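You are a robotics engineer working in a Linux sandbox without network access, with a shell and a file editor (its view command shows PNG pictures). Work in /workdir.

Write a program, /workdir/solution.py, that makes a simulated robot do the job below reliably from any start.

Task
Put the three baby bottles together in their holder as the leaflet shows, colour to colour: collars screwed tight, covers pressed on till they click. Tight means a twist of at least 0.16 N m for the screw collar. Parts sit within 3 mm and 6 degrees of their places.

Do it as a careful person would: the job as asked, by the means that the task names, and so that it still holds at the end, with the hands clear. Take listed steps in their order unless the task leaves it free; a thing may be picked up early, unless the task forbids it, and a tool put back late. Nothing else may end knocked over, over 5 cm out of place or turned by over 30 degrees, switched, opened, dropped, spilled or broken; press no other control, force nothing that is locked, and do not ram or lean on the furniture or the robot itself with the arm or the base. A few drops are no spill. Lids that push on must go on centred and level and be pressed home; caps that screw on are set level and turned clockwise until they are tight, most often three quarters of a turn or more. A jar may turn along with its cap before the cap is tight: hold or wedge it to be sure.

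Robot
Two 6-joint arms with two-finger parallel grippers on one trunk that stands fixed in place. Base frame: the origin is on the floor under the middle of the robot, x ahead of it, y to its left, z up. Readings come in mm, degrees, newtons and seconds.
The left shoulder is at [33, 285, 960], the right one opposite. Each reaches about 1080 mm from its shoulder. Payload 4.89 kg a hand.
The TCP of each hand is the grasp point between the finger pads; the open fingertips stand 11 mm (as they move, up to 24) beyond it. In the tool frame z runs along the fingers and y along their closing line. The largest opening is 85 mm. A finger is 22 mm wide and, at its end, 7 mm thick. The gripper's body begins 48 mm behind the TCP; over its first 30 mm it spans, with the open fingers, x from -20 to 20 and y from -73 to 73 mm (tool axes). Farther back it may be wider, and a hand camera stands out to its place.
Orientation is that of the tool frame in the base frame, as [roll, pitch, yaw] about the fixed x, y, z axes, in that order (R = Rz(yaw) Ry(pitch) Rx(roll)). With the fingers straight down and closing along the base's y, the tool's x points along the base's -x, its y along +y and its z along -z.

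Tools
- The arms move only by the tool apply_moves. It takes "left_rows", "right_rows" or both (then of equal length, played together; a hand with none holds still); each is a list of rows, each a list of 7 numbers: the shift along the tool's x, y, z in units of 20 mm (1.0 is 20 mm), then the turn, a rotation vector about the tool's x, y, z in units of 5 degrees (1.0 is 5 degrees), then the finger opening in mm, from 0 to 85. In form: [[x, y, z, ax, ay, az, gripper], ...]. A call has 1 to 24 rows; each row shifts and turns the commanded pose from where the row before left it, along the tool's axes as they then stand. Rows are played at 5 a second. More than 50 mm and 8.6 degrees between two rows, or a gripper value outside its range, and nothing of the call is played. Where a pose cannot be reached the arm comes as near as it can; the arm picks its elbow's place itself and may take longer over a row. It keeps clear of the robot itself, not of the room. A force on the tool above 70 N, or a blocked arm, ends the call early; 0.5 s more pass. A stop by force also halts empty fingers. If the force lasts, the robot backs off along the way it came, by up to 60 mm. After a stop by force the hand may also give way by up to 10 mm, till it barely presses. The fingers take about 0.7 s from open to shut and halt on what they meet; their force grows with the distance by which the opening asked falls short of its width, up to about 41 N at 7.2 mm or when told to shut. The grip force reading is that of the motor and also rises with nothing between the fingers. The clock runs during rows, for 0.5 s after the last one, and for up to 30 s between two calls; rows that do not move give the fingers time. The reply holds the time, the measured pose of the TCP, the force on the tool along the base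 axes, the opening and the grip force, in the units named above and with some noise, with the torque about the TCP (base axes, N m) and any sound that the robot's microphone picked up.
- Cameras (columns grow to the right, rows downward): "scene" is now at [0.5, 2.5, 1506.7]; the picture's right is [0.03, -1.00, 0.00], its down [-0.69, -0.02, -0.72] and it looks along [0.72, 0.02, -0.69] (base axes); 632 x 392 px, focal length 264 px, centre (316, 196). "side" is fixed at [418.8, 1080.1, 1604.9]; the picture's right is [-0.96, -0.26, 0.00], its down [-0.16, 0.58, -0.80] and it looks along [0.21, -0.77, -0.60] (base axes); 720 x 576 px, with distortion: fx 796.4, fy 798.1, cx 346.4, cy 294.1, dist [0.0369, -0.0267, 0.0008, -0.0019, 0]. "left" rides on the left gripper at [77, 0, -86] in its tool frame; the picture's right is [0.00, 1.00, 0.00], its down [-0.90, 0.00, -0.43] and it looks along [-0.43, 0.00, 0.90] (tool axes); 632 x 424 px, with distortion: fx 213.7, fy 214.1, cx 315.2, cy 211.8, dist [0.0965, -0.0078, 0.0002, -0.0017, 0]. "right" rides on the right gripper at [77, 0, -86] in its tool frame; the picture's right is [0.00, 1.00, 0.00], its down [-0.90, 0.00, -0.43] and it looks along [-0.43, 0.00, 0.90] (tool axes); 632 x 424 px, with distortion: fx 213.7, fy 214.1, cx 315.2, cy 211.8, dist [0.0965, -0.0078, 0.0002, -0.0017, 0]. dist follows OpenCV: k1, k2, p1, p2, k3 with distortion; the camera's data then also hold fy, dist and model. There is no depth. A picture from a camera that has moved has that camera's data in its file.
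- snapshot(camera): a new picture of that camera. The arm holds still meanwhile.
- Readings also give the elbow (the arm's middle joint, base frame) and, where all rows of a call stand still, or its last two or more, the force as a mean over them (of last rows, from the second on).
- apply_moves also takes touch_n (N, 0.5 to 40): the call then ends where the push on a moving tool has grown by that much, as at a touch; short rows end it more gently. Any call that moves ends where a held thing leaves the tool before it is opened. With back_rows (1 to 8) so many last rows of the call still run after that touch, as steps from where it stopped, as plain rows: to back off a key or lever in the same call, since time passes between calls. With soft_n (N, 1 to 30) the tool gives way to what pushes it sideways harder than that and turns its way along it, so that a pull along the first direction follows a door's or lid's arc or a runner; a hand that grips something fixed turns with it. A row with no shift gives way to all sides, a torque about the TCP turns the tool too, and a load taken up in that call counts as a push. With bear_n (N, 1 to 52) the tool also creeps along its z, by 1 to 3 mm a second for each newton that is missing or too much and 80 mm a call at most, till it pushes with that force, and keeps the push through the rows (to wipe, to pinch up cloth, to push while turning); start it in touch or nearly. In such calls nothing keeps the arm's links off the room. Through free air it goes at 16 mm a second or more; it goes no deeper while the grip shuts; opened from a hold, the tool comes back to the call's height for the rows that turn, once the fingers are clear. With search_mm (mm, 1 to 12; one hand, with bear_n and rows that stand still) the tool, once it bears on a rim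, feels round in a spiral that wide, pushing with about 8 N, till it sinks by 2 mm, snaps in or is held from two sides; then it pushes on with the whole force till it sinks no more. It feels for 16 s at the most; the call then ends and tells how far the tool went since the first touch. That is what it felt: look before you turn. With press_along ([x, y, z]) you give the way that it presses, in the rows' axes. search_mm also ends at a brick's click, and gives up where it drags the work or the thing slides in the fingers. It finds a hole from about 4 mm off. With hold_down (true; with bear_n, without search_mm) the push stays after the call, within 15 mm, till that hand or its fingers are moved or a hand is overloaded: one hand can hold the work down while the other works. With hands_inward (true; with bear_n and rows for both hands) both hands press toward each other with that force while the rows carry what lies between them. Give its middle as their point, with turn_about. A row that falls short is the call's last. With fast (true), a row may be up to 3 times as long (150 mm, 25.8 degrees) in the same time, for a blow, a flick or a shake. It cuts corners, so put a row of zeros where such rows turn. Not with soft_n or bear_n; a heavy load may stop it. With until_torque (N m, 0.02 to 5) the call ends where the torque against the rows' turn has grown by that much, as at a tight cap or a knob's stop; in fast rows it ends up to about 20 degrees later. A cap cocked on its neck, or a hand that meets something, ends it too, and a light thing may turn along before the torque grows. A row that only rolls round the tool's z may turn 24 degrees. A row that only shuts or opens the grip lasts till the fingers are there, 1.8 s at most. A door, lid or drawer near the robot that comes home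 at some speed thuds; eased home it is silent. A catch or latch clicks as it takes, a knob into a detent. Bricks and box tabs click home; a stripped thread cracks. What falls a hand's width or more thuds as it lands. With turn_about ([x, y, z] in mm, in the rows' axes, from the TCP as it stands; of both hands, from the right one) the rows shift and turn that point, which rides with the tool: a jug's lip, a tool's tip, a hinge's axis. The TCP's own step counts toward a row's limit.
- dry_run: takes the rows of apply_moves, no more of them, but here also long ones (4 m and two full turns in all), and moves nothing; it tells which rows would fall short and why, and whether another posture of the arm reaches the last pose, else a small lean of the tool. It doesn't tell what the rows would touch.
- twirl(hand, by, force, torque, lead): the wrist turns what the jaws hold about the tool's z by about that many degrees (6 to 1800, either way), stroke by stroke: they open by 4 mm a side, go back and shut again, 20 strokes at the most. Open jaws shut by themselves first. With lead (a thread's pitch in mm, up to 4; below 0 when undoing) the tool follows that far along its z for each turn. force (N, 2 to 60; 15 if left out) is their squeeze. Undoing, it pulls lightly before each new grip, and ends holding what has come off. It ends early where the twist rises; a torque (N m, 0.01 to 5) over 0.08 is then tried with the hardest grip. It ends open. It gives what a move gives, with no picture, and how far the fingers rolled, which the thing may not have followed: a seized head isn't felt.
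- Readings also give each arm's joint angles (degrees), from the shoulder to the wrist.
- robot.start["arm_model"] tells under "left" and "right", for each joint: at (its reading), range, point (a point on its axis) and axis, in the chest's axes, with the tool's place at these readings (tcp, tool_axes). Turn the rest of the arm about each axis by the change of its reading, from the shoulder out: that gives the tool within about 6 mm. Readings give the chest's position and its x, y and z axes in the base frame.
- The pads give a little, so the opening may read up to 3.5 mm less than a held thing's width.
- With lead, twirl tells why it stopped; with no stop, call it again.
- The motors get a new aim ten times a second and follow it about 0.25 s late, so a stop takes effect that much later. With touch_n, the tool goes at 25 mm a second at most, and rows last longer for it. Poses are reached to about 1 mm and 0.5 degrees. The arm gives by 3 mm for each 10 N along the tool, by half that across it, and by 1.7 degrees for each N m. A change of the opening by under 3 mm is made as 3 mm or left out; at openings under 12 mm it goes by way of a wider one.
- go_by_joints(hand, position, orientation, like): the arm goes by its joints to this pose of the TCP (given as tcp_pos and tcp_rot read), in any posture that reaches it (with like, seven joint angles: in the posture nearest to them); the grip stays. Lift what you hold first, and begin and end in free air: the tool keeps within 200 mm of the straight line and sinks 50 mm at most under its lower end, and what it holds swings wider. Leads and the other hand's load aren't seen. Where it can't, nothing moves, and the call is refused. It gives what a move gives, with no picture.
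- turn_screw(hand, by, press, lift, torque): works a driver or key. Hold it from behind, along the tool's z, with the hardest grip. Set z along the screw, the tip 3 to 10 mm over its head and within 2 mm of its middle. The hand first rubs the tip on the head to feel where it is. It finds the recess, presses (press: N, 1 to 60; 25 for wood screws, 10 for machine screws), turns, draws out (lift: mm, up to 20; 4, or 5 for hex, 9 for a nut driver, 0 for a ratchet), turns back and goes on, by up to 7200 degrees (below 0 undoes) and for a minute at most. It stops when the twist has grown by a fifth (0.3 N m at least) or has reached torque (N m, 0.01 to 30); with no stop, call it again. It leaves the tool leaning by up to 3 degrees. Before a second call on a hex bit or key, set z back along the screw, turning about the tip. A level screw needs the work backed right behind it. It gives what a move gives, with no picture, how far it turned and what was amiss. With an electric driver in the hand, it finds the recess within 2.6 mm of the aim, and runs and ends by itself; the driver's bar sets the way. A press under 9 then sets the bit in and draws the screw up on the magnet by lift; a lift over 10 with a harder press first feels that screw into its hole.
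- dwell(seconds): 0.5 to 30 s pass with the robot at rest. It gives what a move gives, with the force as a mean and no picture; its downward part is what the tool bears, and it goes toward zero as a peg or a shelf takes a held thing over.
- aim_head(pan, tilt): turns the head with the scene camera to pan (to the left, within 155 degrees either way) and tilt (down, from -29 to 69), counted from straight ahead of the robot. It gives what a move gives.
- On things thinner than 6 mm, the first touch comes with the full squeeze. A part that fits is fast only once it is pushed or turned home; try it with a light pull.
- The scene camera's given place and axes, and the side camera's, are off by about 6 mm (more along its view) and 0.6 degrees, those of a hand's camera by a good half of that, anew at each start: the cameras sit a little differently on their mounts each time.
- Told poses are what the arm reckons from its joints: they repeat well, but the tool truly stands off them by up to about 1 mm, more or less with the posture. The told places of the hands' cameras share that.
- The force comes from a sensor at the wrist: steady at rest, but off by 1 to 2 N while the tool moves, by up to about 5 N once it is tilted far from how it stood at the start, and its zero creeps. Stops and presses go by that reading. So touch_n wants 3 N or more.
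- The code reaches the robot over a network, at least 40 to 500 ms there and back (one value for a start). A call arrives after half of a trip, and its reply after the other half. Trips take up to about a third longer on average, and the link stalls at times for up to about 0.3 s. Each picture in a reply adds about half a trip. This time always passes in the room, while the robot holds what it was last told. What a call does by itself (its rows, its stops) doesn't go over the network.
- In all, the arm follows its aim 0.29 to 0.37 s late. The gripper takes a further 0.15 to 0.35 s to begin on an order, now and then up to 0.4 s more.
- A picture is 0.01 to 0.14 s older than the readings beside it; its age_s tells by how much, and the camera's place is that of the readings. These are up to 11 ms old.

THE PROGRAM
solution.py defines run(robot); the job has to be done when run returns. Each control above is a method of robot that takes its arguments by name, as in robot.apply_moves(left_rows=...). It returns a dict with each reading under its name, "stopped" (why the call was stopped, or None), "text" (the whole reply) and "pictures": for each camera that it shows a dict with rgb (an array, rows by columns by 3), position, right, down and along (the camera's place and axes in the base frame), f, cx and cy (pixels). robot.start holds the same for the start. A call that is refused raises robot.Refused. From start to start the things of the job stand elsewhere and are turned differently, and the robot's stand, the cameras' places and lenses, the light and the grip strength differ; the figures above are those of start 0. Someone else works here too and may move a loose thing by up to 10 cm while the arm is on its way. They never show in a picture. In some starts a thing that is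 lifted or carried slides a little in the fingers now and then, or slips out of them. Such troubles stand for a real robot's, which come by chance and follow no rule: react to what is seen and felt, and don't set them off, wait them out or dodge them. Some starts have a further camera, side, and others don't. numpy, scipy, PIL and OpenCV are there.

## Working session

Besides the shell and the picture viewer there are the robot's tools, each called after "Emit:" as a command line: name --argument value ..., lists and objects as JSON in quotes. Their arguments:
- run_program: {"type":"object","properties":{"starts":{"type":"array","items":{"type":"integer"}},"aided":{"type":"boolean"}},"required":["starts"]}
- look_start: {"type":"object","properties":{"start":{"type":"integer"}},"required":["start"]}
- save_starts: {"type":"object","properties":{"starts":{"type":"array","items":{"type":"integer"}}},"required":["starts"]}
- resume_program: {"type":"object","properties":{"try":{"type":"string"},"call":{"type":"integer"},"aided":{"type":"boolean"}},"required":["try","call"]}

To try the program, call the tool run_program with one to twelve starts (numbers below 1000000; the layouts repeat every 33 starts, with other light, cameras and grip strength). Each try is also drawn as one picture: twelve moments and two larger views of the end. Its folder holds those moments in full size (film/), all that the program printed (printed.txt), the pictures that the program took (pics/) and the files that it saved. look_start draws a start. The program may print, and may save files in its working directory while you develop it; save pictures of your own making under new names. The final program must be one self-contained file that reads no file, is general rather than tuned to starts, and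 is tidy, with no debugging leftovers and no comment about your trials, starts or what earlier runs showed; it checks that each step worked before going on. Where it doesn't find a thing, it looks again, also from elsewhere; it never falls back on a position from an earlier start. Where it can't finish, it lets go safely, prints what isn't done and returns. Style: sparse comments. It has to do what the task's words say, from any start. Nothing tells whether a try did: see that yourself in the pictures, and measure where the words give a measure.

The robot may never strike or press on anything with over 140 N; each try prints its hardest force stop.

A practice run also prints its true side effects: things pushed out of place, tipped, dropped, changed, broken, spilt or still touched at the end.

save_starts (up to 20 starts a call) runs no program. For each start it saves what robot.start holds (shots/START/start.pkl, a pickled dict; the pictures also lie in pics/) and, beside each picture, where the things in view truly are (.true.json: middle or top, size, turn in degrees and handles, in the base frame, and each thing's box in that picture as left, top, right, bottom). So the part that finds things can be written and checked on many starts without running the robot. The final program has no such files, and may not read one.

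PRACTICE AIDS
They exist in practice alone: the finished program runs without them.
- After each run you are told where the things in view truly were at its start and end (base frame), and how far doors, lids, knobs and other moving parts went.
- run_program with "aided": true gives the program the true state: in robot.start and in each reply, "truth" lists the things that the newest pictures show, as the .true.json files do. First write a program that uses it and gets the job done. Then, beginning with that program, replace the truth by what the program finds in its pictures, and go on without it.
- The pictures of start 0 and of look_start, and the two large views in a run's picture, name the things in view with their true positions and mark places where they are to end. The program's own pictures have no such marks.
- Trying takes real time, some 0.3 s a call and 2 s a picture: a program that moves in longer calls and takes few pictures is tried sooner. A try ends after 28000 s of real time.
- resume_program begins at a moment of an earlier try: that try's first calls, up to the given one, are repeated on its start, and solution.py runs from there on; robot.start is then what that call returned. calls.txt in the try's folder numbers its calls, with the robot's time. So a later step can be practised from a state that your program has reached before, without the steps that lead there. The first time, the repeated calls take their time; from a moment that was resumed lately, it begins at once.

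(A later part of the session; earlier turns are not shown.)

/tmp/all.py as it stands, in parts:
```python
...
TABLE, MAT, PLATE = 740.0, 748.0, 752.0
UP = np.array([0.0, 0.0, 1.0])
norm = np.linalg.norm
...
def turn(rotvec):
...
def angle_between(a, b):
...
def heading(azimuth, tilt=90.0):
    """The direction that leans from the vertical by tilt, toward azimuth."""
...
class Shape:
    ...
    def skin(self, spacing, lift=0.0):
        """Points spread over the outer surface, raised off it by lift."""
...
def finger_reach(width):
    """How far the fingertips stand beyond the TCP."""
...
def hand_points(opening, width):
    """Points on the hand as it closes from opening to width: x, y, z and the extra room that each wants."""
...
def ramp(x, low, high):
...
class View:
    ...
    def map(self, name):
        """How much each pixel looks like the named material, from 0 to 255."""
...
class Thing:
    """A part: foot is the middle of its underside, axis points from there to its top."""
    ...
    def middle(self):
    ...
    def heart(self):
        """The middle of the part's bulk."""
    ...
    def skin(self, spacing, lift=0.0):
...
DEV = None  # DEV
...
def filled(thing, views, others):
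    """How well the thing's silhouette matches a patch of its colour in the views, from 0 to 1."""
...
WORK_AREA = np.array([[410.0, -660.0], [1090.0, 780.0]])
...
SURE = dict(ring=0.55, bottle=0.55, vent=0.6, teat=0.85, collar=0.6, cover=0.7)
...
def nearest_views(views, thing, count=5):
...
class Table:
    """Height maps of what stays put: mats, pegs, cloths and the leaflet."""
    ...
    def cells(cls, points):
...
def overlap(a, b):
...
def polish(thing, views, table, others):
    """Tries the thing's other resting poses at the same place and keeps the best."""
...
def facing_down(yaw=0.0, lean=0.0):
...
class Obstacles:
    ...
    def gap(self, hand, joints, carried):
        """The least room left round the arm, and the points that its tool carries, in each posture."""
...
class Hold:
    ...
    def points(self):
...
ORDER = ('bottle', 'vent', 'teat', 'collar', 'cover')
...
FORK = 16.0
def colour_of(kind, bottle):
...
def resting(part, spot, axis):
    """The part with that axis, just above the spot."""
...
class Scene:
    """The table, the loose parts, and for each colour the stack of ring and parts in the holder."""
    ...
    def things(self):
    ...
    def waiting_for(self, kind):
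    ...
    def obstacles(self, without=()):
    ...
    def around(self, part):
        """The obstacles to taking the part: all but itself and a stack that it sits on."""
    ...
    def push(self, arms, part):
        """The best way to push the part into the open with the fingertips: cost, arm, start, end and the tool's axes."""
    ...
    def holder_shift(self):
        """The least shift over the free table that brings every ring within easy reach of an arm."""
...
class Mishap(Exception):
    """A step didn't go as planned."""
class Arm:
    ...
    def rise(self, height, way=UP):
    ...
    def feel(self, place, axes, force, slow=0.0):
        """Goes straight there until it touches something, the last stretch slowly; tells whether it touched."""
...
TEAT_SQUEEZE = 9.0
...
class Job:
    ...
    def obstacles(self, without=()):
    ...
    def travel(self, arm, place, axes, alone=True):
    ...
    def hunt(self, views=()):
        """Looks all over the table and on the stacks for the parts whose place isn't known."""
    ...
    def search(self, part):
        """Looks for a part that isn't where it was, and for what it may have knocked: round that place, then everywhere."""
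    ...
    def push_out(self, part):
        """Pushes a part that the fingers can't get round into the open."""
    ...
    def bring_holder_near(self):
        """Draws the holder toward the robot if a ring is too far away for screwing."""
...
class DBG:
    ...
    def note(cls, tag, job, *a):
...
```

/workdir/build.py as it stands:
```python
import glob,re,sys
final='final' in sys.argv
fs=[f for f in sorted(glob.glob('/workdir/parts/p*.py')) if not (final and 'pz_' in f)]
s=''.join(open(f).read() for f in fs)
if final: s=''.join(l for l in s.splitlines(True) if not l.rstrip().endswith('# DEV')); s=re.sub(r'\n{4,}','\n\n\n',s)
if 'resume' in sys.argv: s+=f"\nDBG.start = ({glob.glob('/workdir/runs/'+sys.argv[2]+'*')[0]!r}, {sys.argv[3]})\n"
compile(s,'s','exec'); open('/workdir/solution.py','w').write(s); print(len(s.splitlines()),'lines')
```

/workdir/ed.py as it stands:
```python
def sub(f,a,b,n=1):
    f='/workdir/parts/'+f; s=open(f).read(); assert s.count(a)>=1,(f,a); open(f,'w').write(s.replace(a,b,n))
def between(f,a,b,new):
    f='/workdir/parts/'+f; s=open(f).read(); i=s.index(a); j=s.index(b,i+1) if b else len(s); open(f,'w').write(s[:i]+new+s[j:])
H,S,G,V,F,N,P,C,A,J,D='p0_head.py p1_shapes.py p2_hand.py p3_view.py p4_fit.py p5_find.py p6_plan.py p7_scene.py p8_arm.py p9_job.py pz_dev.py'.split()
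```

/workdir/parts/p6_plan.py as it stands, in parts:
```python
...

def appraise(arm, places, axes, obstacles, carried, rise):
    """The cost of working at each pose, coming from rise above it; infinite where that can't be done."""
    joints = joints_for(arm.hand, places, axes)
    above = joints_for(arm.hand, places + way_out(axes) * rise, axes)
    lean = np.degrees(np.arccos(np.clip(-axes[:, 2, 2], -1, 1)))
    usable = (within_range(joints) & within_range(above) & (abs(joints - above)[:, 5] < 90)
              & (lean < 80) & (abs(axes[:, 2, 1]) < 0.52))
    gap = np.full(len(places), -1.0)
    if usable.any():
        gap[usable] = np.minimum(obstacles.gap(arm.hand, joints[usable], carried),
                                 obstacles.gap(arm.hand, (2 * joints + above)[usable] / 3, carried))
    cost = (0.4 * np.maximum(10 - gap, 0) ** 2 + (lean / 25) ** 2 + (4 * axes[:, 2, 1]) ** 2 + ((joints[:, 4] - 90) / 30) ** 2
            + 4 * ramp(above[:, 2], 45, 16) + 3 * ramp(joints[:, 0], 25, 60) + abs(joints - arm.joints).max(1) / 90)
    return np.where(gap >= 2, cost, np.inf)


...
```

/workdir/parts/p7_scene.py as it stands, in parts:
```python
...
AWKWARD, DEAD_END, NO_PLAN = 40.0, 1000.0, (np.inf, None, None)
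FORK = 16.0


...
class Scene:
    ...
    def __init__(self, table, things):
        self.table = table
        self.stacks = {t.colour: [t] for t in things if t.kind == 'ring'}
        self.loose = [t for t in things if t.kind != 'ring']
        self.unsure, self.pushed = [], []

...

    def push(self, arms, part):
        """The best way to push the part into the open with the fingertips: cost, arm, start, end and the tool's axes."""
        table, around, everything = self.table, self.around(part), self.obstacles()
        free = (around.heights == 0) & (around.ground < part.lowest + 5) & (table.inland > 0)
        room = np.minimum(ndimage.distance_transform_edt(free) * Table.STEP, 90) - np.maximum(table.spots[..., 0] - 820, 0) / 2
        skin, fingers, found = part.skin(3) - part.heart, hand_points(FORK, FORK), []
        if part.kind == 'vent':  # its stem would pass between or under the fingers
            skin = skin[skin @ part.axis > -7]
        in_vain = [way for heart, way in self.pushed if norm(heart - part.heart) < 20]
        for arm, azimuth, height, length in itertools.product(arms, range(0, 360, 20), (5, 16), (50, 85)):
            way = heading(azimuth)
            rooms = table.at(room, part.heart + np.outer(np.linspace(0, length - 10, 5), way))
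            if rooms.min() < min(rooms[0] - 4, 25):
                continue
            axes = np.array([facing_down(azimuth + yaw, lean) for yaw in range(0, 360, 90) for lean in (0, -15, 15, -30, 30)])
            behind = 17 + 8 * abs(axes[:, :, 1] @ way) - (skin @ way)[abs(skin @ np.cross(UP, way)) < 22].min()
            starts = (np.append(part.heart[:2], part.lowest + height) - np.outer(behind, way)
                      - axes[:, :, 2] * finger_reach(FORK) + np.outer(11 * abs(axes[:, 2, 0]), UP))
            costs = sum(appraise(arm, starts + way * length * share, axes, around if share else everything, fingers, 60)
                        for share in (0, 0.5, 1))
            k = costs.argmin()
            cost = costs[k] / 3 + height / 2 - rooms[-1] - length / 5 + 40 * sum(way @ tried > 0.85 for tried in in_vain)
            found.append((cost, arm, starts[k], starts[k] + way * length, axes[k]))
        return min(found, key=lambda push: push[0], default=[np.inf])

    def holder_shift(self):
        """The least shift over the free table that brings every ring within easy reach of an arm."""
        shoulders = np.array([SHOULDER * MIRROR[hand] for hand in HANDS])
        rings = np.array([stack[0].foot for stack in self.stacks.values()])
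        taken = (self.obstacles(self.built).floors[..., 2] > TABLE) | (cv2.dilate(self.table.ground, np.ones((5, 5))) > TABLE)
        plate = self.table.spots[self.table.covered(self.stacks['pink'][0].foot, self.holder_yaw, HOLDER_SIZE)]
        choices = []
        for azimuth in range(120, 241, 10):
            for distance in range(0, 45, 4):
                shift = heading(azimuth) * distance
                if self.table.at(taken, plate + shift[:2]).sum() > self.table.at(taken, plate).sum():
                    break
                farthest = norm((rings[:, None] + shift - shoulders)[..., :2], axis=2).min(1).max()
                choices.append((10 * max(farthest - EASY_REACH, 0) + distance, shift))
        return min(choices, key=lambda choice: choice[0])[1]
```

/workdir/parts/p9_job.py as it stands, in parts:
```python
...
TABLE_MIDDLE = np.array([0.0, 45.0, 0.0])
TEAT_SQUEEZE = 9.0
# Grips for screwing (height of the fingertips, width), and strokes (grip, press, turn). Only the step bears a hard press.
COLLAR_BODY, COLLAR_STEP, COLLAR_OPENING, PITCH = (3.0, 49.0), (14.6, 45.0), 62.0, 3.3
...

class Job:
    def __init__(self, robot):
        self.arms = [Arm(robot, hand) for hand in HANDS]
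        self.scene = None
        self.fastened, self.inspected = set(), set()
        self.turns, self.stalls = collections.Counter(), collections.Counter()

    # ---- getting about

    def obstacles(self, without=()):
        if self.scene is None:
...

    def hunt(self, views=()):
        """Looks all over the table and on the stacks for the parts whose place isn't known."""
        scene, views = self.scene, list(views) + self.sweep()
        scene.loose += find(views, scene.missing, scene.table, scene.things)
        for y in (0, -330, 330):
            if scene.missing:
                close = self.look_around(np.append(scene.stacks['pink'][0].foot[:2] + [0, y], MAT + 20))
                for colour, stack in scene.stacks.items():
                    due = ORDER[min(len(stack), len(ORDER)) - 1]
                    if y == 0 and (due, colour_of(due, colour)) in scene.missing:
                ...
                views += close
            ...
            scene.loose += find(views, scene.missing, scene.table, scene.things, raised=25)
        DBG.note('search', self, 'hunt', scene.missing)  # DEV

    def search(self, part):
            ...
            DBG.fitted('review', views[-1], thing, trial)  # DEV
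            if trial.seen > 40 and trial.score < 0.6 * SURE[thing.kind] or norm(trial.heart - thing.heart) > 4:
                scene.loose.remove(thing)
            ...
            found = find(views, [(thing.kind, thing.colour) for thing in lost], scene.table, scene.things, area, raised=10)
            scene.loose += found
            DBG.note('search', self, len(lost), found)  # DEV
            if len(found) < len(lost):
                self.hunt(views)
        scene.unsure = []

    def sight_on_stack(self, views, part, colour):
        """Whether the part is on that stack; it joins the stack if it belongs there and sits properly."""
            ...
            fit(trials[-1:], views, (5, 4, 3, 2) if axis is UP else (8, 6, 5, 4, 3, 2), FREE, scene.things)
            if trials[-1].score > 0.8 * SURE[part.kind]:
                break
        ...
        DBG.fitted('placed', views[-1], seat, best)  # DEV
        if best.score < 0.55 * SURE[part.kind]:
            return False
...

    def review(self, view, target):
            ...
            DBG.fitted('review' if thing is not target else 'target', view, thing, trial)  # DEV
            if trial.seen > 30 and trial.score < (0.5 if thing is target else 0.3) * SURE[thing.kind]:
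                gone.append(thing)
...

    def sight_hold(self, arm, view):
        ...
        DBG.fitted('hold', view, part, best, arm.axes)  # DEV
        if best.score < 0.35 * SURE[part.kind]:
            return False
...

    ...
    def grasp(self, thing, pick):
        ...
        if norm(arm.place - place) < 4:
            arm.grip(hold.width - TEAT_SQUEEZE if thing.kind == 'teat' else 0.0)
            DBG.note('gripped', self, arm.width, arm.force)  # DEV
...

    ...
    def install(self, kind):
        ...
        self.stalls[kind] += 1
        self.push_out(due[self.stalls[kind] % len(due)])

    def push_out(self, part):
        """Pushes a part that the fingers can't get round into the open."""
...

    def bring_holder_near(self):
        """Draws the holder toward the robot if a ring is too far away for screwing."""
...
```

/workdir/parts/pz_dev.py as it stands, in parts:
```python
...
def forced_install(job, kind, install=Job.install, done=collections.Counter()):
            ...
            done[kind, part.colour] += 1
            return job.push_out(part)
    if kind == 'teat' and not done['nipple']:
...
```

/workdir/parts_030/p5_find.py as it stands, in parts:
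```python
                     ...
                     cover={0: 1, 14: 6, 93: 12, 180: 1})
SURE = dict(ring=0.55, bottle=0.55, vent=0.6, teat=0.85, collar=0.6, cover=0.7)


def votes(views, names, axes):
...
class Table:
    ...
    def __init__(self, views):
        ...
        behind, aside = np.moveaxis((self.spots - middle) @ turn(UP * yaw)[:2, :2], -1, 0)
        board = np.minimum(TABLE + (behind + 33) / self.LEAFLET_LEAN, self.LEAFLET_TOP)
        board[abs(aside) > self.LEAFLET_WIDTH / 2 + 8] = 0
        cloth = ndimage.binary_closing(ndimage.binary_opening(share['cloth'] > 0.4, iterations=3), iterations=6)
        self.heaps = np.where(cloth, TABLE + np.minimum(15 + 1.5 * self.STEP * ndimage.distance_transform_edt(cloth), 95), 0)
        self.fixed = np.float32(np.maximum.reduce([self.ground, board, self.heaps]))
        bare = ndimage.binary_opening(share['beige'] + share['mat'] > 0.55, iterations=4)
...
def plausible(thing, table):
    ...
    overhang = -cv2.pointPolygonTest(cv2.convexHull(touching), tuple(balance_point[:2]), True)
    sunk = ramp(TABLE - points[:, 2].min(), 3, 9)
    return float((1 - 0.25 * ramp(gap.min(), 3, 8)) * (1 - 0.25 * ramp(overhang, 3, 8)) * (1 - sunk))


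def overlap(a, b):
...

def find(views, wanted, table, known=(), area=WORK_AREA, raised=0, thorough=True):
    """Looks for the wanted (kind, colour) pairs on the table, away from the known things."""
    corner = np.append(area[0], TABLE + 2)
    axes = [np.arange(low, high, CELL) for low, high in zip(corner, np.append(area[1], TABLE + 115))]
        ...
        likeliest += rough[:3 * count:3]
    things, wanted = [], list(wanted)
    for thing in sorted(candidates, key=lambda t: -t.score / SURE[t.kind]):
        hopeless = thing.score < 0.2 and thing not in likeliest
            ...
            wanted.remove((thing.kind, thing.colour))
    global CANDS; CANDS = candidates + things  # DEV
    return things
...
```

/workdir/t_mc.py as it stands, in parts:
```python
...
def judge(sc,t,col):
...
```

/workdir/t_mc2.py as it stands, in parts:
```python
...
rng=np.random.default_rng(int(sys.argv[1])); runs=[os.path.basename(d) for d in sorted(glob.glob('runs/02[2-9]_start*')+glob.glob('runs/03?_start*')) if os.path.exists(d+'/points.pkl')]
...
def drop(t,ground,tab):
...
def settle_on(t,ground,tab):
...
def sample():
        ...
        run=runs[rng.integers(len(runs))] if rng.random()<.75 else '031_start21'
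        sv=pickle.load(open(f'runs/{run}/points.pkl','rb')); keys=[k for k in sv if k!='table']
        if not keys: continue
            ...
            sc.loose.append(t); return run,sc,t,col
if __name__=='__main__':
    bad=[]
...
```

View /workdir/v/b.png

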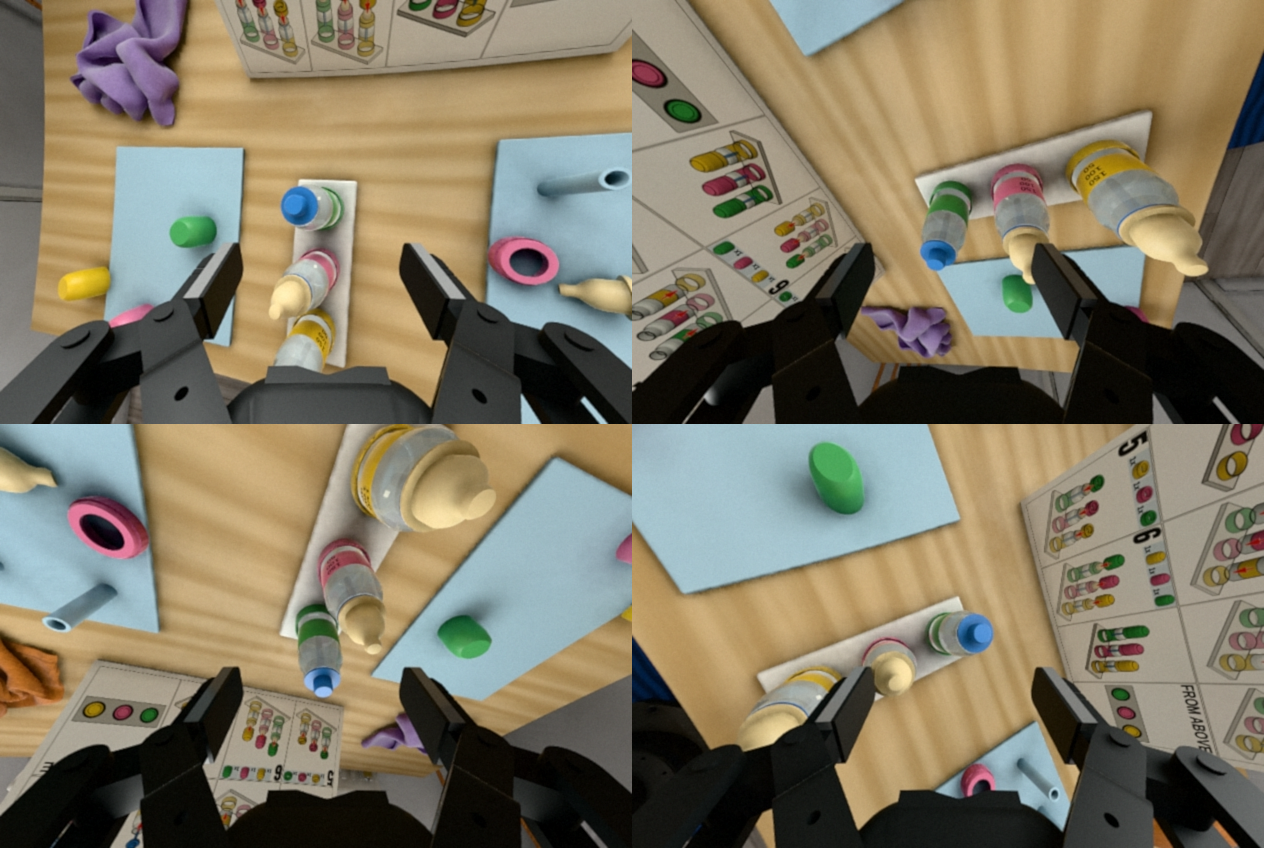

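View /workdir/v/a.png

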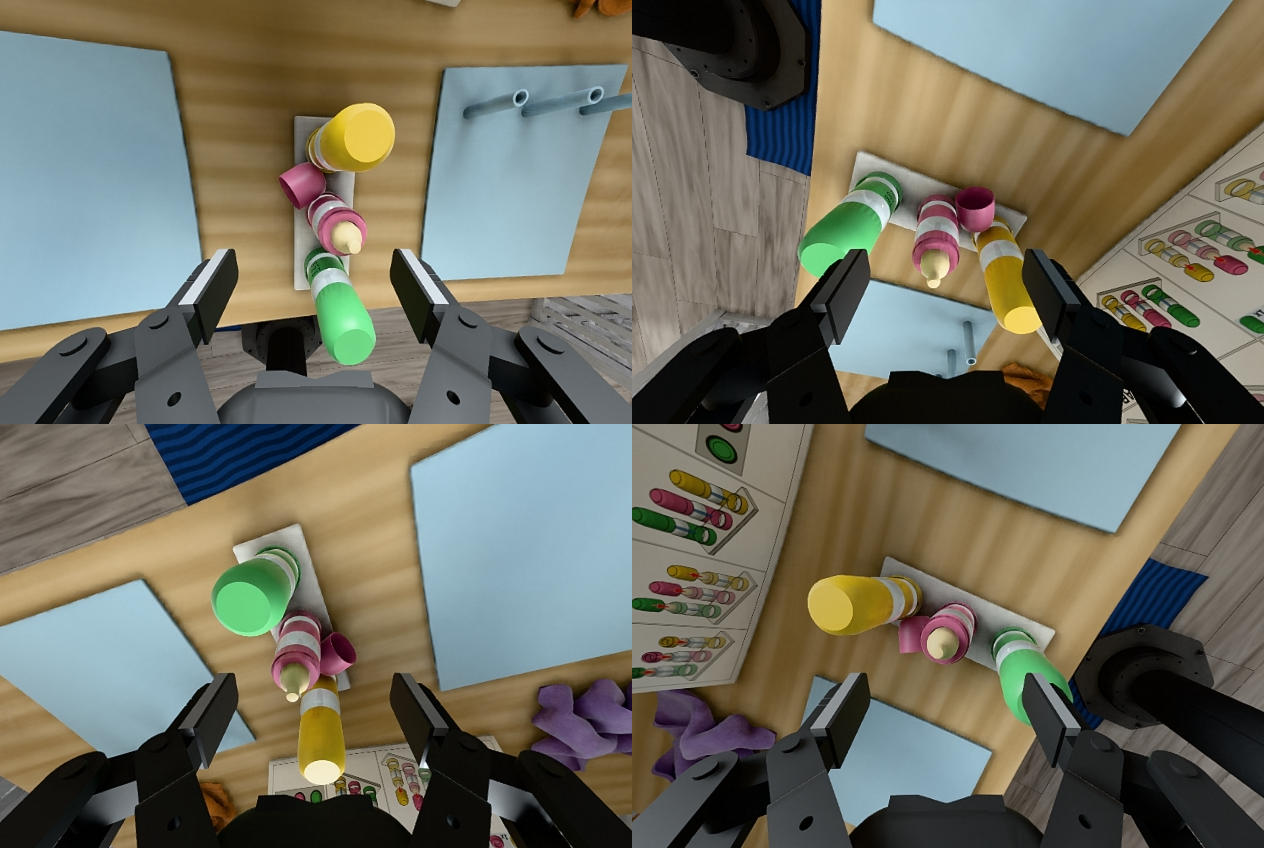

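```bash
cd /workdir; cat > t_nook.py <<'E'
from t_mc2 import *
# t_nook.py seed n : parts lying against the stacks
TILTS=dict(bottle=[90],vent=[77,77,127,180],teat=[0,114,114,114,114,114],collar=[0,0,180,180,90],cover=[0,180,93,93,93])
def load(run,loose,stacks):
    sv=pickle.load(open(f'runs/{run}/points.pkl','rb')); tab=Table.__new__(Table); tab.__dict__.update(sv['table']); tab.pegs=[Thing(*x) for x in tab.pegs]
    sc=Scene(tab,[Thing(*x) for x in loose]); sc.stacks={c:[Thing(*x) for x in s] for c,s in stacks.items()}; return sc
def nook(kind):
    while True:
        run=runs[rng.integers(len(runs))]
        sv=pickle.load(open(f'runs/{run}/points.pkl','rb')); keys=[k for k in sv if k!='table' and min(map(len,sv[k]['stacks'].values()))==ORDER.index(kind)+1]
        if not keys: continue
        p=sv[keys[rng.integers(len(keys))]]; sc=load(run,p['loose'],p['stacks']); tab=sc.table
        c=[t for t in sc.loose if t.kind==kind and any(colour_of(kind,c)==t.colour for c in sc.waiting_for(kind))]
        if not c: continue
        part=c[rng.integers(len(c))]; col=[c for c in sc.waiting_for(kind) if colour_of(kind,c)==part.colour]
        sc.loose.remove(part); o=sc.obstacles(); g=cv2.erode(o.ground,np.ones((3,3)))
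        R=turn(UP*sc.holder_yaw); side=rng.choice([-1,1]); along=rng.choice([-43,43])+rng.normal(0,8) if rng.random()<.6 else rng.uniform(-135,135)
        axis=heading(rng.uniform(0,360),rng.choice(TILTS[kind])); last=None; stop=rng.choice([0,0,rng.uniform(0,25)])
        def at(off):
            t=resting(part,sc.stacks['pink'][0].foot+R@[along,side*off,0],axis); drop(t,g,tab); return t
        def hits(t): s=t.skin(3); return (tab.at(o.heights,s)>s[:,2]).any()
        off=100
        while off>0 and not hits(at(off-2)): off-=2
        t=settle_on(at(off+stop),g,tab)
        if hits(t) or t.tilt<45 and t.tilt>30: continue
        return run,[(x.kind,x.colour,x.foot,x.axis) for x in sc.loose+[t]],p['stacks'],col,(round(along),round(off+stop))
if __name__=='__main__':
    cases=[nook(k) for k in ['bottle']*15+['vent']*40+['teat']*70+['collar']*45+['cover']*60]
    pickle.dump(cases,open('v/nooks.pkl','wb'))
E
cat > t_nook2.py <<'E'
import sys; args=sys.argv[1:]; sys.argv=['x','1']
from t_nook import *
# t_nook2.py part nparts [kinds] [only indices file]
cases=pickle.load(open('v/nooks.pkl','rb'))
for i,(run,loose,stacks,col,where) in list(enumerate(cases))[int(args[0])::int(args[1])]:
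    if len(args)>2 and loose[-1][0] not in args[2] and str(i) not in args[2].split(','): continue
    sc=load(run,loose,stacks); t=sc.loose[-1]; t0=time.time(); r=judge(sc,t,col)
    out=np.sign((t.heart-sc.stacks['pink'][0].foot)@turn(UP*sc.holder_yaw)[:,1])*turn(UP*sc.holder_yaw)[:,1]
    print(r,t.kind,round(t.tilt),i,where,'out %.1f'%(t.axis@out),t.middle.round(),round(time.time()-t0),flush=True)
E
time python t_nook.py 5; (timeout 450 python t_nook2.py 0 2 > v/n0.txt 2>&1 &) ; timeout 450 python t_nook2.py 1 2 > v/n1.txt 2>&1; sleep 20; cat v/n0.txt v/n1.txt | awk '{print $2, $1}' | sort | uniq -c; grep -h "^none" v/n0.txt v/n1.txt | sort -k2,2 -k3,3n
```

```text
      1 bottle awkward
      2 bottle detour0w51
      2 bottle detour90w51
      9 bottle direct
      1 bottle drag
      1 collar awkward
      4 collar deadend180w49
      2 collar detour40w49
     13 collar detour88w49
      7 collar direct
      3 collar drag
     15 collar none
      6 cover awkward
      1 cover detour0w49
      9 cover detour25w49
      1 cover detour25w49*
     12 cover detour91w49
      9 cover direct
      4 cover drag
     18 cover none
      2 teat awkward
      8 teat detour0w11
      1 teat detour0w11*
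      3 teat detour114w28
      3 teat detour32w11
      6 teat detour32w28
      1 teat detour32w28*
      7 teat direct
     10 teat drag
     29 teat none
      2 vent awkward
      1 vent detour77w20
     25 vent detour77w8
      3 vent detour77w8*
      6 vent direct
      1 vent drag
      2 vent none
none collar 0 129 (43, 45) out 0.0 [613.  26. 762.] 2
none collar 0 130 (-40, 40) out 0.0 [724.  47. 762.] 2
none collar 0 132 (42, 38) out 0.0 [619. 150. 762.] 2
none collar 0 135 (-40, 40) out 0.0 [754. -12. 762.] 2
none collar 0 165 (39, 40) out 0.0 [639.  54. 762.] 2
none collar 90 131 (-43, 36) out 0.3 [623.  23. 776.] 2
none collar 90 137 (-45, 34) out -0.5 [760. 200. 776.] 2
none collar 90 143 (42, 0) out 0.0 [693. -10. 776.] 2
none collar 90 144 (37, 40) out 0.4 [673.  -6. 776.] 2
none collar 90 160 (45, 22) out -0.2 [625. 210. 776.] 2
none collar 90 168 (41, 32) out -0.3 [732.  78. 776.] 2
none collar 180 142 (46, 40) out -0.0 [693.  -8. 762.] 2
none collar 180 157 (-39, 40) out -0.0 [602. -50. 762.] 2
none collar 180 164 (36, 42) out 0.0 [735.  -5. 762.] 2
none collar 180 167 (48, 42) out -0.0 [651. -18. 762.] 2
none cover 0 178 (-45, 38) out 0.0 [738.  76. 775.] 2
none cover 0 180 (39, 40) out 0.0 [742.  -0. 775.] 2
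none cover 0 210 (-44, 38) out 0.0 [729. 101. 775.] 2
none cover 0 222 (45, 40) out 0.0 [689. -78. 775.] 2
none cover 0 223 (44, 38) out 0.0 [665. 133. 775.] 2
none cover 93 177 (-48, 48) out 0.9 [755.  98. 776.] 2
none cover 93 185 (42, 44) out -0.2 [733.  77. 776.] 2
none cover 96 192 (36, 42) out -0.7 [679. -14. 776.] 2
none cover 96 211 (49, 46) out -0.2 [691. -85. 776.] 2
none cover 96 229 (-48, 41) out 0.6 [719.  15. 777.] 2
none cover 97 171 (-43, 38) out -0.5 [760. 206. 776.] 2
none cover 97 194 (-40, 43) out 0.8 [749.  -3. 776.] 2
none cover 97 206 (-52, 40) out -0.7 [740.  81. 776.] 2
none cover 97 217 (42, 44) out -0.3 [682. -77. 776.] 2
none cover 180 172 (-43, 36) out -0.0 [651.  68. 775.] 2
none cover 180 218 (52, 42) out 0.0 [776. 182. 775.] 2
none cover 180 221 (-39, 38) out 0.0 [738.  69. 775.] 2
none cover 180 227 (-35, 42) out -0.0 [651.  65. 775.] 2
none teat 0 56 (-40, 30) out 0.0 [723.  71. 772.] 2
none teat 0 81 (38, 34) out 0.0 [751.  22. 772.] 2
none teat 95 97 (46, 38) out -0.7 [816. 116. 766.] 1
none teat 96 57 (50, 37) out -0.8 [773.  75. 765.] 2
none teat 97 64 (135, 0) out -0.8 [863. 100. 761.] 2
none teat 101 72 (53, 38) out -0.6 [665. 125. 765.] 2
none teat 103 93 (-18, 49) out -0.5 [798.  -9. 763.] 2
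none teat 106 117 (-35, 36) out -0.5 [ 750. -112.  764.] 2
none teat 107 62 (-34, 28) out -0.8 [807. 161. 764.] 1
none teat 107 87 (44, 31) out -0.7 [613.  38. 764.] 1
none teat 109 111 (-33, 39) out 0.1 [771. 150. 764.] 1
none teat 109 114 (-42, 16) out -0.9 [721.  45. 764.] 1
none teat 109 120 (42, 16) out -0.9 [690. -51. 764.] 1
none teat 109 121 (-49, 32) out -0.2 [786.  11. 764.] 1
none teat 109 122 (-40, 34) out -0.4 [744.   5. 764.] 1
none teat 109 58 (-41, 36) out -0.3 [726.  43. 764.] 2
none teat 109 68 (-37, 22) out -0.9 [705. 199. 764.] 2
none teat 109 80 (29, 32) out 0.2 [802.  41. 764.] 1
none teat 109 88 (-36, 28) out 0.8 [815.  13. 764.] 1
none teat 109 94 (-43, 38) out 0.4 [753.  89. 764.] 2
none teat 110 103 (44, 14) out -0.9 [707. -14. 764.] 1
none teat 110 110 (-36, 26) out 0.4 [696. 143. 764.] 2
none teat 110 61 (-42, 40) out 0.2 [714. 214. 764.] 1
none teat 110 66 (-43, 40) out 0.1 [756.  72. 764.] 2
none teat 110 73 (-45, 40) out 0.2 [737.  83. 764.] 1
none teat 110 75 (-37, 30) out -0.0 [760.  85. 764.] 1
none teat 110 86 (40, 16) out -0.9 [734.  62. 764.] 1
none teat 110 96 (50, 26) out 0.3 [608.  45. 764.] 2
none teat 110 99 (40, 34) out 0.7 [631. 222. 764.] 2
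none vent 73 47 (18, 36) out -0.5 [696.  66. 762.] 3
none vent 77 29 (-65, 36) out 0.0 [719.  17. 764.] 2
real	0m17.523s
user	0m14.924s
sys	0m2.374s
```

```bash
cd /workdir; cat > /tmp/e4.py <<'E'
from ed import *
# ---- phantoms
sub(N,'''        board = np.minimum(TABLE + (behind + 33) / self.LEAFLET_LEAN, self.LEAFLET_TOP)
        board[abs(aside) > self.LEAFLET_WIDTH / 2 + 8] = 0
''','''        self.board = np.minimum(TABLE + (behind + 33) / self.LEAFLET_LEAN, self.LEAFLET_TOP)
        self.board[abs(aside) > self.LEAFLET_WIDTH / 2 + 8] = 0
''')
sub(N,"        self.heaps = np.where(cloth","        heaps = np.where(cloth")
sub(N,"[self.ground, board, self.heaps]","[self.ground, self.board, heaps]")
sub(N,'''    sunk = ramp(TABLE - points[:, 2].min(), 3, 9)
    return float((1 - 0.25 * ramp(gap.min(), 3, 8)) * (1 - 0.25 * ramp(overhang, 3, 8)) * (1 - sunk))
''','''    sunk = ramp(TABLE - points[:, 2].min(), 3, 9)
    printed = ramp(table.at(table.board, thing.heart) - thing.heart[2], 0, 20)
    return float((1 - 0.25 * ramp(gap.min(), 3, 8)) * (1 - 0.25 * ramp(overhang, 3, 8)) * (1 - sunk) * (1 - printed))
''')
sub(N,'''def find(views, wanted, table, known=(), area=WORK_AREA, raised=0, thorough=True):
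    """Looks for the wanted (kind, colour) pairs on the table, away from the known things."""
''','''def certainty(thing):
    return thing.score / SURE[thing.kind]


def find(views, wanted, table, known=(), area=WORK_AREA, raised=0, thorough=True, doubtful=()):
    """Looks for the wanted (kind, colour) pairs on the table, away from the known things; doubtful finds come last."""
''')
between(N,"    things, wanted = [], list(wanted)\n","    global CANDS",'''    things, wanted, doubtful = [], list(wanted), list(doubtful)

    def vacant(thing):
        return (thing.kind, thing.colour) in wanted and not any(overlap(thing, other) for other in things + list(known))

    def accept(thing):
        things.append(thing)
        wanted.remove((thing.kind, thing.colour))

    for thing in sorted(candidates, key=certainty, reverse=True):
        if thing.score < 0.2 and thing not in likeliest or not vacant(thing):
            continue
        if thorough and thing.kind != 'ring' and (certainty(thing) < 1 or thing.tilt > 45):
            thing = polish(thing, views, table, table.pegs)
        if certainty(thing) < (0.6 if thorough else 0.45) or not vacant(thing):
            continue
        if not thorough or certainty(thing) > 0.9:
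            accept(thing)
        elif filled(thing, nearest_views(views, thing), things + list(known)) > (0.05 if thing.kind == 'bottle' else 0.2):
            (accept if certainty(thing) > DOUBT else doubtful.append)(thing)
    for thing in sorted(doubtful, key=certainty, reverse=True):
        if vacant(thing):
            accept(thing)
''')
sub(N,"cover=0.7)\n","cover=0.7)\nDOUBT = 0.8\n")
sub(J,"    def hunt(self, views=()):","    def hunt(self, views=(), doubtful=()):")
sub(J,"scene.loose += find(views, scene.missing, scene.table, scene.things)\n","scene.loose += find(views, scene.missing, scene.table, scene.things, raised=10, doubtful=doubtful)\n")
between(J,"            scene.loose += found\n","        scene.unsure = []\n\n    def sight_on",'''            sure = [thing for thing in found if certainty(thing) > DOUBT]
            scene.loose += sure
            DBG.note('search', self, len(lost), found)  # DEV
            if len(sure) < len(lost):
                self.hunt(views, [thing for thing in found if thing not in sure])
''')
sub(J,"DBG.note('search', self, 'hunt', scene.missing)","DBG.note('search', self, 'hunt', scene.missing, scene.loose[-1:])")
sub(J,"if trials[-1].score > 0.8 * SURE[part.kind]:","if certainty(trials[-1]) > DOUBT:")
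sub(J,"if best.score < 0.55 * SURE[part.kind]:","if certainty(best) < 0.55:")
sub(J,"if best.score < 0.35 * SURE[part.kind]:","if certainty(best) < 0.35:")
sub(J,"trial.score < 0.6 * SURE[thing.kind]","certainty(trial) < 0.6")
sub(J,"trial.score < (0.5 if thing is target else 0.3) * SURE[thing.kind]","certainty(trial) < (0.5 if thing is target else 0.3)")

# ---- pinches
sub(P,'''def appraise(''','''def bites(part):
    """Tool poses from all sides in which the pads would get hold of some portion of the part: lists by width."""
    found = collections.defaultdict(list)
    x, tip = (grid.reshape(-1, 1) for grid in np.mgrid[-24:25:4, -24:13:4])
    skin = part.skin(2) - part.heart
    for azimuth, lean in itertools.product(range(0, 360, 15), (0, 20, 35, 50, 65)):
        axes = facing_down(azimuth, lean)
        across, y, along = (skin @ axes).T
        inset = np.minimum(11 - abs(across - x), 18 - abs(along - tip + 18))
        (low, high), (firm_low, firm_high) = ((np.where(inset > rim, y, 99).min(1), np.where(inset > rim, y, -99).max(1))
                                              for rim in (0, 4))
        taper = np.maximum(firm_low - low, high - firm_high)
        for k in np.flatnonzero((taper < 2.6) & (high - low > 6) & (high - low < 70)):
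            width = 2 * int(np.ceil((high[k] - low[k]) / 2))
            place = part.heart + axes @ [x[k, 0], (low[k] + high[k]) / 2, tip[k, 0] - finger_reach(width)]
            insecure = 4 * taper[k] + np.hypot(x[k, 0], tip[k, 0] - 8) / 2
            found[width] += [(insecure, place, axes @ turn(UP * roll)) for roll in (0, 180)]
    return found


def appraise(''')
between(C,"    def push(self","    def holder_shift(",'''    def exits(self, part, around, step):
        """Straight ways from the part into the open, over ground that is less than step higher: cost, azimuth, length."""
        table, found = self.table, []
        free = (around.heights == 0) & (around.ground < part.lowest + step) & (table.inland > 0)
        room = np.minimum(ndimage.distance_transform_edt(free) * Table.STEP, 90) - np.maximum(table.spots[..., 0] - 820, 0) / 2
        for azimuth, length in itertools.product(range(0, 360, 20), (50, 85)):
            rooms = table.at(room, part.heart + np.outer(np.linspace(0, length - 10, 5), heading(azimuth)))
            if rooms.min() >= min(rooms[0] - 4, 25):
                found.append((-rooms[-1] - length / 5, azimuth, length))
        return found

    def tried(self, part, places):
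        """A cost for each place, from how often the fingers have been there without moving the part."""
        return sum(40 * (norm(places - place, axis=1) < 12) for heart, place in self.shoves if norm(heart - part.heart) < 20)

    def pushes(self, arms, part, around, everything):
        skin, fingers = part.skin(3) - part.heart, hand_points(FORK, FORK)
        if part.kind == 'vent':  # its stem would pass between or under the fingers
            skin = skin[skin @ part.axis > -7]
        for (cost, azimuth, length), arm, height in itertools.product(self.exits(part, around, 5), arms, (5, 16)):
            way = heading(azimuth)
            axes = np.array([facing_down(azimuth + yaw, lean) for yaw in range(0, 360, 90) for lean in (0, -15, 15, -30, 30)])
            behind = 17 + 8 * abs(axes[:, :, 1] @ way) - (skin @ way)[abs(skin @ np.cross(UP, way)) < 22].min()
            starts = (np.append(part.heart[:2], part.lowest + height) - np.outer(behind, way)
                      - axes[:, :, 2] * finger_reach(FORK) + np.outer(11 * abs(axes[:, 2, 0]), UP))
            costs = sum(appraise(arm, starts + way * length * share, axes, around if share else everything, fingers, 60)
                        for share in (0, 0.5, 1)) / 3 + self.tried(part, starts)
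            k = costs.argmin()
            yield Shove(cost + costs[k] + height / 2, arm, starts[k], axes[k], way * length, FORK, None)

    def pinches(self, arms, part, around, everything):
        grips = []
        for (width, poses), arm, spread in itertools.product(bites(part).items(), arms, (14, 8)):
            insecure, places, axes = map(np.array, zip(*poses))
            fingers = hand_points(width + spread, width + spread)
            tips = places[:, None] + fingers[fingers[:, 2] > 0, :3][::3] @ axes.transpose(0, 2, 1)
            clear = (tips[..., 2] > np.maximum(everything.heights, everything.ground)[Table.cells(tips)]).all(1)
            if clear.any():
                insecure, places, axes = insecure[clear], places[clear], axes[clear]
                costs = appraise(arm, places, axes, everything, fingers, 60) / 2 + insecure + self.tried(part, places)
                grips += [Shove(costs[k], arm, places[k], axes[k], None, width + spread, width) for k in costs.argsort()[:2]]
        costs, shifts = map(np.array, zip(*[(cost, heading(azimuth) * length)
                                            for cost, azimuth, length in self.exits(part, around, LIFT)]))
        for grip in sorted(grips, key=lambda grip: grip.cost)[:8]:
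            axes, fingers = np.array([grip.axes] * len(shifts)), hand_points(grip.opening, grip.width)
            onward = costs + sum(appraise(grip.arm, grip.start + shifts * share + UP * LIFT, axes, around, fingers, 50)
                                 for share in (0.3, 0.65, 1)) / 6
            yield grip._replace(cost=grip.cost + onward.min(), shift=shifts[onward.argmin()])

    def shove(self, arms, part):
        """The best way to get the part into the open: to push it with the fingertips, or to pinch it and draw it out."""
        maps = self.around(part), self.obstacles()
        ways = itertools.chain(self.pushes(arms, part, *maps), self.pinches(arms, part, *maps))
        return min((way for way in ways if way.cost < np.inf), key=lambda way: way.cost, default=None)

''')
sub(C,"FORK = 16.0\n","FORK, LIFT = 16.0, 14.0\nShove = collections.namedtuple('Shove', 'cost arm start axes shift opening width')\n")
sub(C,"self.unsure, self.pushed","self.unsure, self.shoves")
between(J,"    def push_out(","    def bring_holder_near(",'''    def work_free(self, part):
        """Gets a part that can't be gripped properly where it lies into the open."""
        shove = self.scene.shove(self.arms, part)
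        try:
            if shove is None:
                raise Mishap(f'the {part.colour} {part.kind} is out of reach')
            arm, axes, arm.opening = shove.arm, shove.axes, shove.opening
            self.scene.shoves.append((part.heart, shove.start))
            DBG.note('nudge', self, part, arm.hand, shove.width, shove.cost, shove.shift, angle_between(axes[:, 2], -UP), shove.start[2])  # DEV
            self.travel(arm, shove.start + UP * 60, axes)
            arm.feel(shove.start, axes, 4)
            DBG.note('dragged 0', self, arm.place - shove.start, arm.stopped, arm.force)  # DEV
            if norm(arm.place - shove.start) < 4:
                if shove.width:
                    arm.grip(squeeze(part, shove.width))
                    DBG.note('dragged 1', self, arm.width, arm.force)  # DEV
                    arm.feel(arm.place + UP * LIFT, axes, 10)
                arm.feel(arm.place + shove.shift, axes, 6)
                DBG.note('dragged', self, arm.place - shove.start, arm.stopped, arm.force, arm.width)  # DEV
                if shove.width:
                    arm.feel(arm.place - UP * (part.lowest + LIFT + 3 - TABLE), axes, 4, slow=20)
                    DBG.note('dragged 3', self, arm.place - shove.start, arm.stopped, arm.force, arm.width)  # DEV
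                    arm.grip(shove.opening)
            arm.rise(60)
        finally:
            self.search(part)

''')
sub(J,"self.push_out(","self.work_free(")
sub(D,"job.push_out(","job.work_free(")
sub(J,"arm.grip(hold.width - TEAT_SQUEEZE if thing.kind == 'teat' else 0.0)","arm.grip(squeeze(thing, hold.width))")
sub(J,"TEAT_SQUEEZE = 9.0\n","")
sub(J,"\n\nclass Job:",'''

def squeeze(part, width):
    """The opening to ask for: a soft teat is only flattened a little."""
    return max(width - 9.0, 0.0) if part.kind == 'teat' else 0.0


class Job:''')
E
PYTHONPATH=/workdir python /tmp/e4.py; python build.py; grep -n heaps *.py | grep -v solution; sed -i "s/if d\[0\]==np.inf: return .*/if d[0]==np.inf: s=sc.shove(ARMS,t); return 'none' if s is None else 'drag' if s.width is None else f'pinch w{s.width}+{s.opening-s.width} c{s.cost:.0f} lean{angle_between(s.axes[:,2],-UP):.0f}'/" t_mc.py; cp v/n0.txt v/o0.txt; cp v/n1.txt v/o1.txt; I=$(grep -h "^none\|^drag" v/o0.txt v/o1.txt | awk '{printf "%s,", $4}'); echo $I > v/hard.txt;  (timeout 560 python t_nook2.py 0 2 $I > v/n0.txt 2>&1 &) ; timeout 560 python t_nook2.py 1 2 $I > v/n1.txt 2>&1; sleep 10; cat v/n0.txt v/n1.txt | sort
```

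```text
2210 lines
none collar 90 143 (42, 0) out 0.0 [693. -10. 776.] 4
none teat 109 114 (-42, 16) out -0.9 [721.  45. 764.] 2
none teat 109 88 (-36, 28) out 0.8 [815.  13. 764.] 2
none teat 110 103 (44, 14) out -0.9 [707. -14. 764.] 2
none teat 110 110 (-36, 26) out 0.4 [696. 143. 764.] 2
none teat 110 86 (40, 16) out -0.9 [734.  62. 764.] 2
none teat 110 96 (50, 26) out 0.3 [608.  45. 764.] 2
none teat 97 64 (135, 0) out -0.8 [863. 100. 761.] 2
none vent 73 47 (18, 36) out -0.5 [696.  66. 762.] 3
pinch w10+14 c-54 lean35 teat 109 120 (42, 16) out -0.9 [690. -51. 764.] 2
pinch w12+8 c-62 lean20 teat 0 56 (-40, 30) out 0.0 [723.  71. 772.] 4
pinch w20+14 c-72 lean20 collar 90 160 (45, 22) out -0.2 [625. 210. 776.] 3
pinch w20+14 c-79 lean35 collar 90 137 (-45, 34) out -0.5 [760. 200. 776.] 3
pinch w20+14 c-98 lean20 collar 90 150 (-127, 38) out 0.7 [737. 233. 776.] 5
pinch w20+14 c-98 lean20 collar 93 134 (59, 48) out 0.1 [750.  91. 776.] 6
pinch w22+14 c-82 lean20 collar 90 168 (41, 32) out -0.3 [732.  78. 776.] 4
pinch w22+14 c-87 lean35 collar 90 131 (-43, 36) out 0.3 [623.  23. 776.] 5
pinch w24+14 c-35 lean20 teat 109 83 (-127, 28) out 0.0 [899.  90. 763.] 2
pinch w24+14 c-93 lean20 collar 90 144 (37, 40) out 0.4 [673.  -6. 776.] 6
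pinch w26+14 c-60 lean35 vent 77 29 (-65, 36) out 0.0 [719.  17. 764.] 3
pinch w26+14 c-83 lean20 teat 109 58 (-41, 36) out -0.3 [726.  43. 764.] 2
pinch w28+14 c-38 lean35 teat 110 75 (-37, 30) out -0.0 [760.  85. 764.] 2
pinch w28+14 c-57 lean20 teat 0 81 (38, 34) out 0.0 [751.  22. 772.] 4
pinch w28+14 c-77 lean20 teat 109 122 (-40, 34) out -0.4 [744.   5. 764.] 2
pinch w28+8 c-69 lean20 teat 109 121 (-49, 32) out -0.2 [786.  11. 764.] 2
pinch w30+8 c-52 lean35 teat 107 87 (44, 31) out -0.7 [613.  38. 764.] 2
pinch w32+14 c-57 lean20 vent 127 38 (-49, 44) out 0.2 [820. 179. 783.] 3
pinch w36+14 c-86 lean35 teat 96 57 (50, 37) out -0.8 [773.  75. 765.] 2
pinch w36+8 c-64 lean35 teat 95 97 (46, 38) out -0.7 [816. 116. 766.] 2
pinch w36+8 c-65 lean50 teat 110 99 (40, 34) out 0.7 [631. 222. 764.] 2
pinch w38+14 c-100 lean20 teat 110 76 (-87, 65) out -0.9 [717. -45. 752.] 4
pinch w38+14 c-19 lean20 teat 107 62 (-34, 28) out -0.8 [807. 161. 764.] 2
pinch w38+14 c-40 lean20 teat 129 123 (8, 60) out 0.7 [847. 127. 757.] 3
pinch w38+14 c-69 lean20 teat 106 117 (-35, 36) out -0.5 [ 750. -112.  764.] 2
pinch w38+14 c-70 lean20 teat 110 59 (-40, 60) out -0.1 [753.  70. 752.] 3
pinch w38+14 c-77 lean35 teat 103 93 (-18, 49) out -0.5 [798.  -9. 763.] 3
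pinch w38+14 c-86 lean20 teat 89 112 (-41, 32) out -0.9 [753.  -1. 766.] 4
pinch w38+14 c-98 lean20 teat 108 115 (23, 45) out -0.6 [664.  27. 763.] 4
pinch w38+8 c-72 lean20 teat 109 68 (-37, 22) out -0.9 [705. 199. 764.] 2
pinch w38+8 c-73 lean50 teat 101 72 (53, 38) out -0.6 [665. 125. 765.] 3
pinch w44+14 c-77 lean35 cover 97 171 (-43, 38) out -0.5 [760. 206. 776.] 3
pinch w46+14 c-59 lean20 teat 109 80 (29, 32) out 0.2 [802.  41. 764.] 2
pinch w46+14 c-60 lean20 cover 0 178 (-45, 38) out 0.0 [738.  76. 775.] 4
pinch w46+14 c-78 lean20 teat 110 102 (16, 42) out 0.3 [795.  93. 764.] 2
pinch w46+14 c-88 lean20 teat 110 73 (-45, 40) out 0.2 [737.  83. 764.] 3
pinch w46+14 c-89 lean20 teat 109 111 (-33, 39) out 0.1 [771. 150. 764.] 2
pinch w46+14 c-90 lean20 teat 115 92 (-46, 58) out -0.1 [759.  89. 753.] 3
pinch w46+14 c-92 lean20 cover 96 211 (49, 46) out -0.2 [691. -85. 776.] 5
pinch w46+14 c-92 lean20 teat 110 61 (-42, 40) out 0.2 [714. 214. 764.] 3
pinch w46+14 c-92 lean35 teat 110 63 (51, 59) out -0.2 [764. 197. 752.] 3
pinch w46+14 c-94 lean20 teat 110 66 (-43, 40) out 0.1 [756.  72. 764.] 3
pinch w46+14 c-95 lean20 teat 120 100 (-51, 62) out 0.1 [822. 104. 754.] 2
pinch w46+8 c-54 lean20 teat 109 94 (-43, 38) out 0.4 [753.  89. 764.] 3
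pinch w48+14 c-90 lean20 cover 0 210 (-44, 38) out 0.0 [729. 101. 775.] 4
pinch w48+14 c-93 lean20 cover 93 185 (42, 44) out -0.2 [733.  77. 776.] 4
pinch w50+14 c-49 lean20 cover 180 221 (-39, 38) out 0.0 [738.  69. 775.] 5
pinch w50+14 c-57 lean20 collar 180 164 (36, 42) out 0.0 [735.  -5. 762.] 3
pinch w50+14 c-77 lean20 collar 0 129 (43, 45) out 0.0 [613.  26. 762.] 3
pinch w50+14 c-85 lean20 collar 0 135 (-40, 40) out 0.0 [754. -12. 762.] 3
pinch w50+14 c-85 lean20 cover 180 172 (-43, 36) out -0.0 [651.  68. 775.] 5
pinch w50+14 c-89 lean20 collar 0 130 (-40, 40) out 0.0 [724.  47. 762.] 3
pinch w50+14 c-89 lean20 cover 0 223 (44, 38) out 0.0 [665. 133. 775.] 5
pinch w50+14 c-89 lean35 collar 0 132 (42, 38) out 0.0 [619. 150. 762.] 3
pinch w50+14 c-89 lean35 collar 0 165 (39, 40) out 0.0 [639.  54. 762.] 4
pinch w50+14 c-90 lean20 cover 97 217 (42, 44) out -0.3 [682. -77. 776.] 4
pinch w50+14 c-90 lean35 collar 180 157 (-39, 40) out -0.0 [602. -50. 762.] 4
pinch w50+14 c-91 lean20 collar 180 142 (46, 40) out -0.0 [693.  -8. 762.] 3
pinch w50+14 c-91 lean20 cover 0 180 (39, 40) out 0.0 [742.  -0. 775.] 5
pinch w50+14 c-93 lean20 collar 90 158 (127, 34) out -1.0 [786. -31. 776.] 5
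pinch w50+14 c-95 lean20 cover 180 218 (52, 42) out 0.0 [776. 182. 775.] 4
pinch w50+14 c-96 lean20 cover 180 227 (-35, 42) out -0.0 [651.  65. 775.] 6
pinch w50+14 c-97 lean20 collar 180 167 (48, 42) out -0.0 [651. -18. 762.] 4
pinch w56+14 c-12 lean20 bottle 84 9 (133, 30) out 0.8 [929. 102. 777.] 3
pinch w56+14 c-34 lean20 cover 97 206 (-52, 40) out -0.7 [740.  81. 776.] 3
pinch w56+14 c-94 lean20 cover 93 177 (-48, 48) out 0.9 [755.  98. 776.] 4
pinch w62+14 c-102 lean20 cover 95 212 (-7, 58) out 0.1 [760.  72. 773.] 5
pinch w62+14 c-91 lean35 cover 96 229 (-48, 41) out 0.6 [719.  15. 777.] 3
pinch w62+14 c-95 lean20 cover 97 194 (-40, 43) out 0.8 [749.  -3. 776.] 4
pinch w62+14 c-96 lean20 cover 96 192 (36, 42) out -0.7 [679. -14. 776.] 4
pinch w62+14 c-96 lean20 cover 99 219 (-11, 54) out 0.2 [646.  41. 774.] 5
pinch w62+14 c-98 lean20 cover 99 182 (29, 48) out 0.5 [636. 142. 776.] 6
pinch w62+14 c-98 lean35 cover 95 213 (-84, 56) out -0.1 [759. -79. 773.] 7
```

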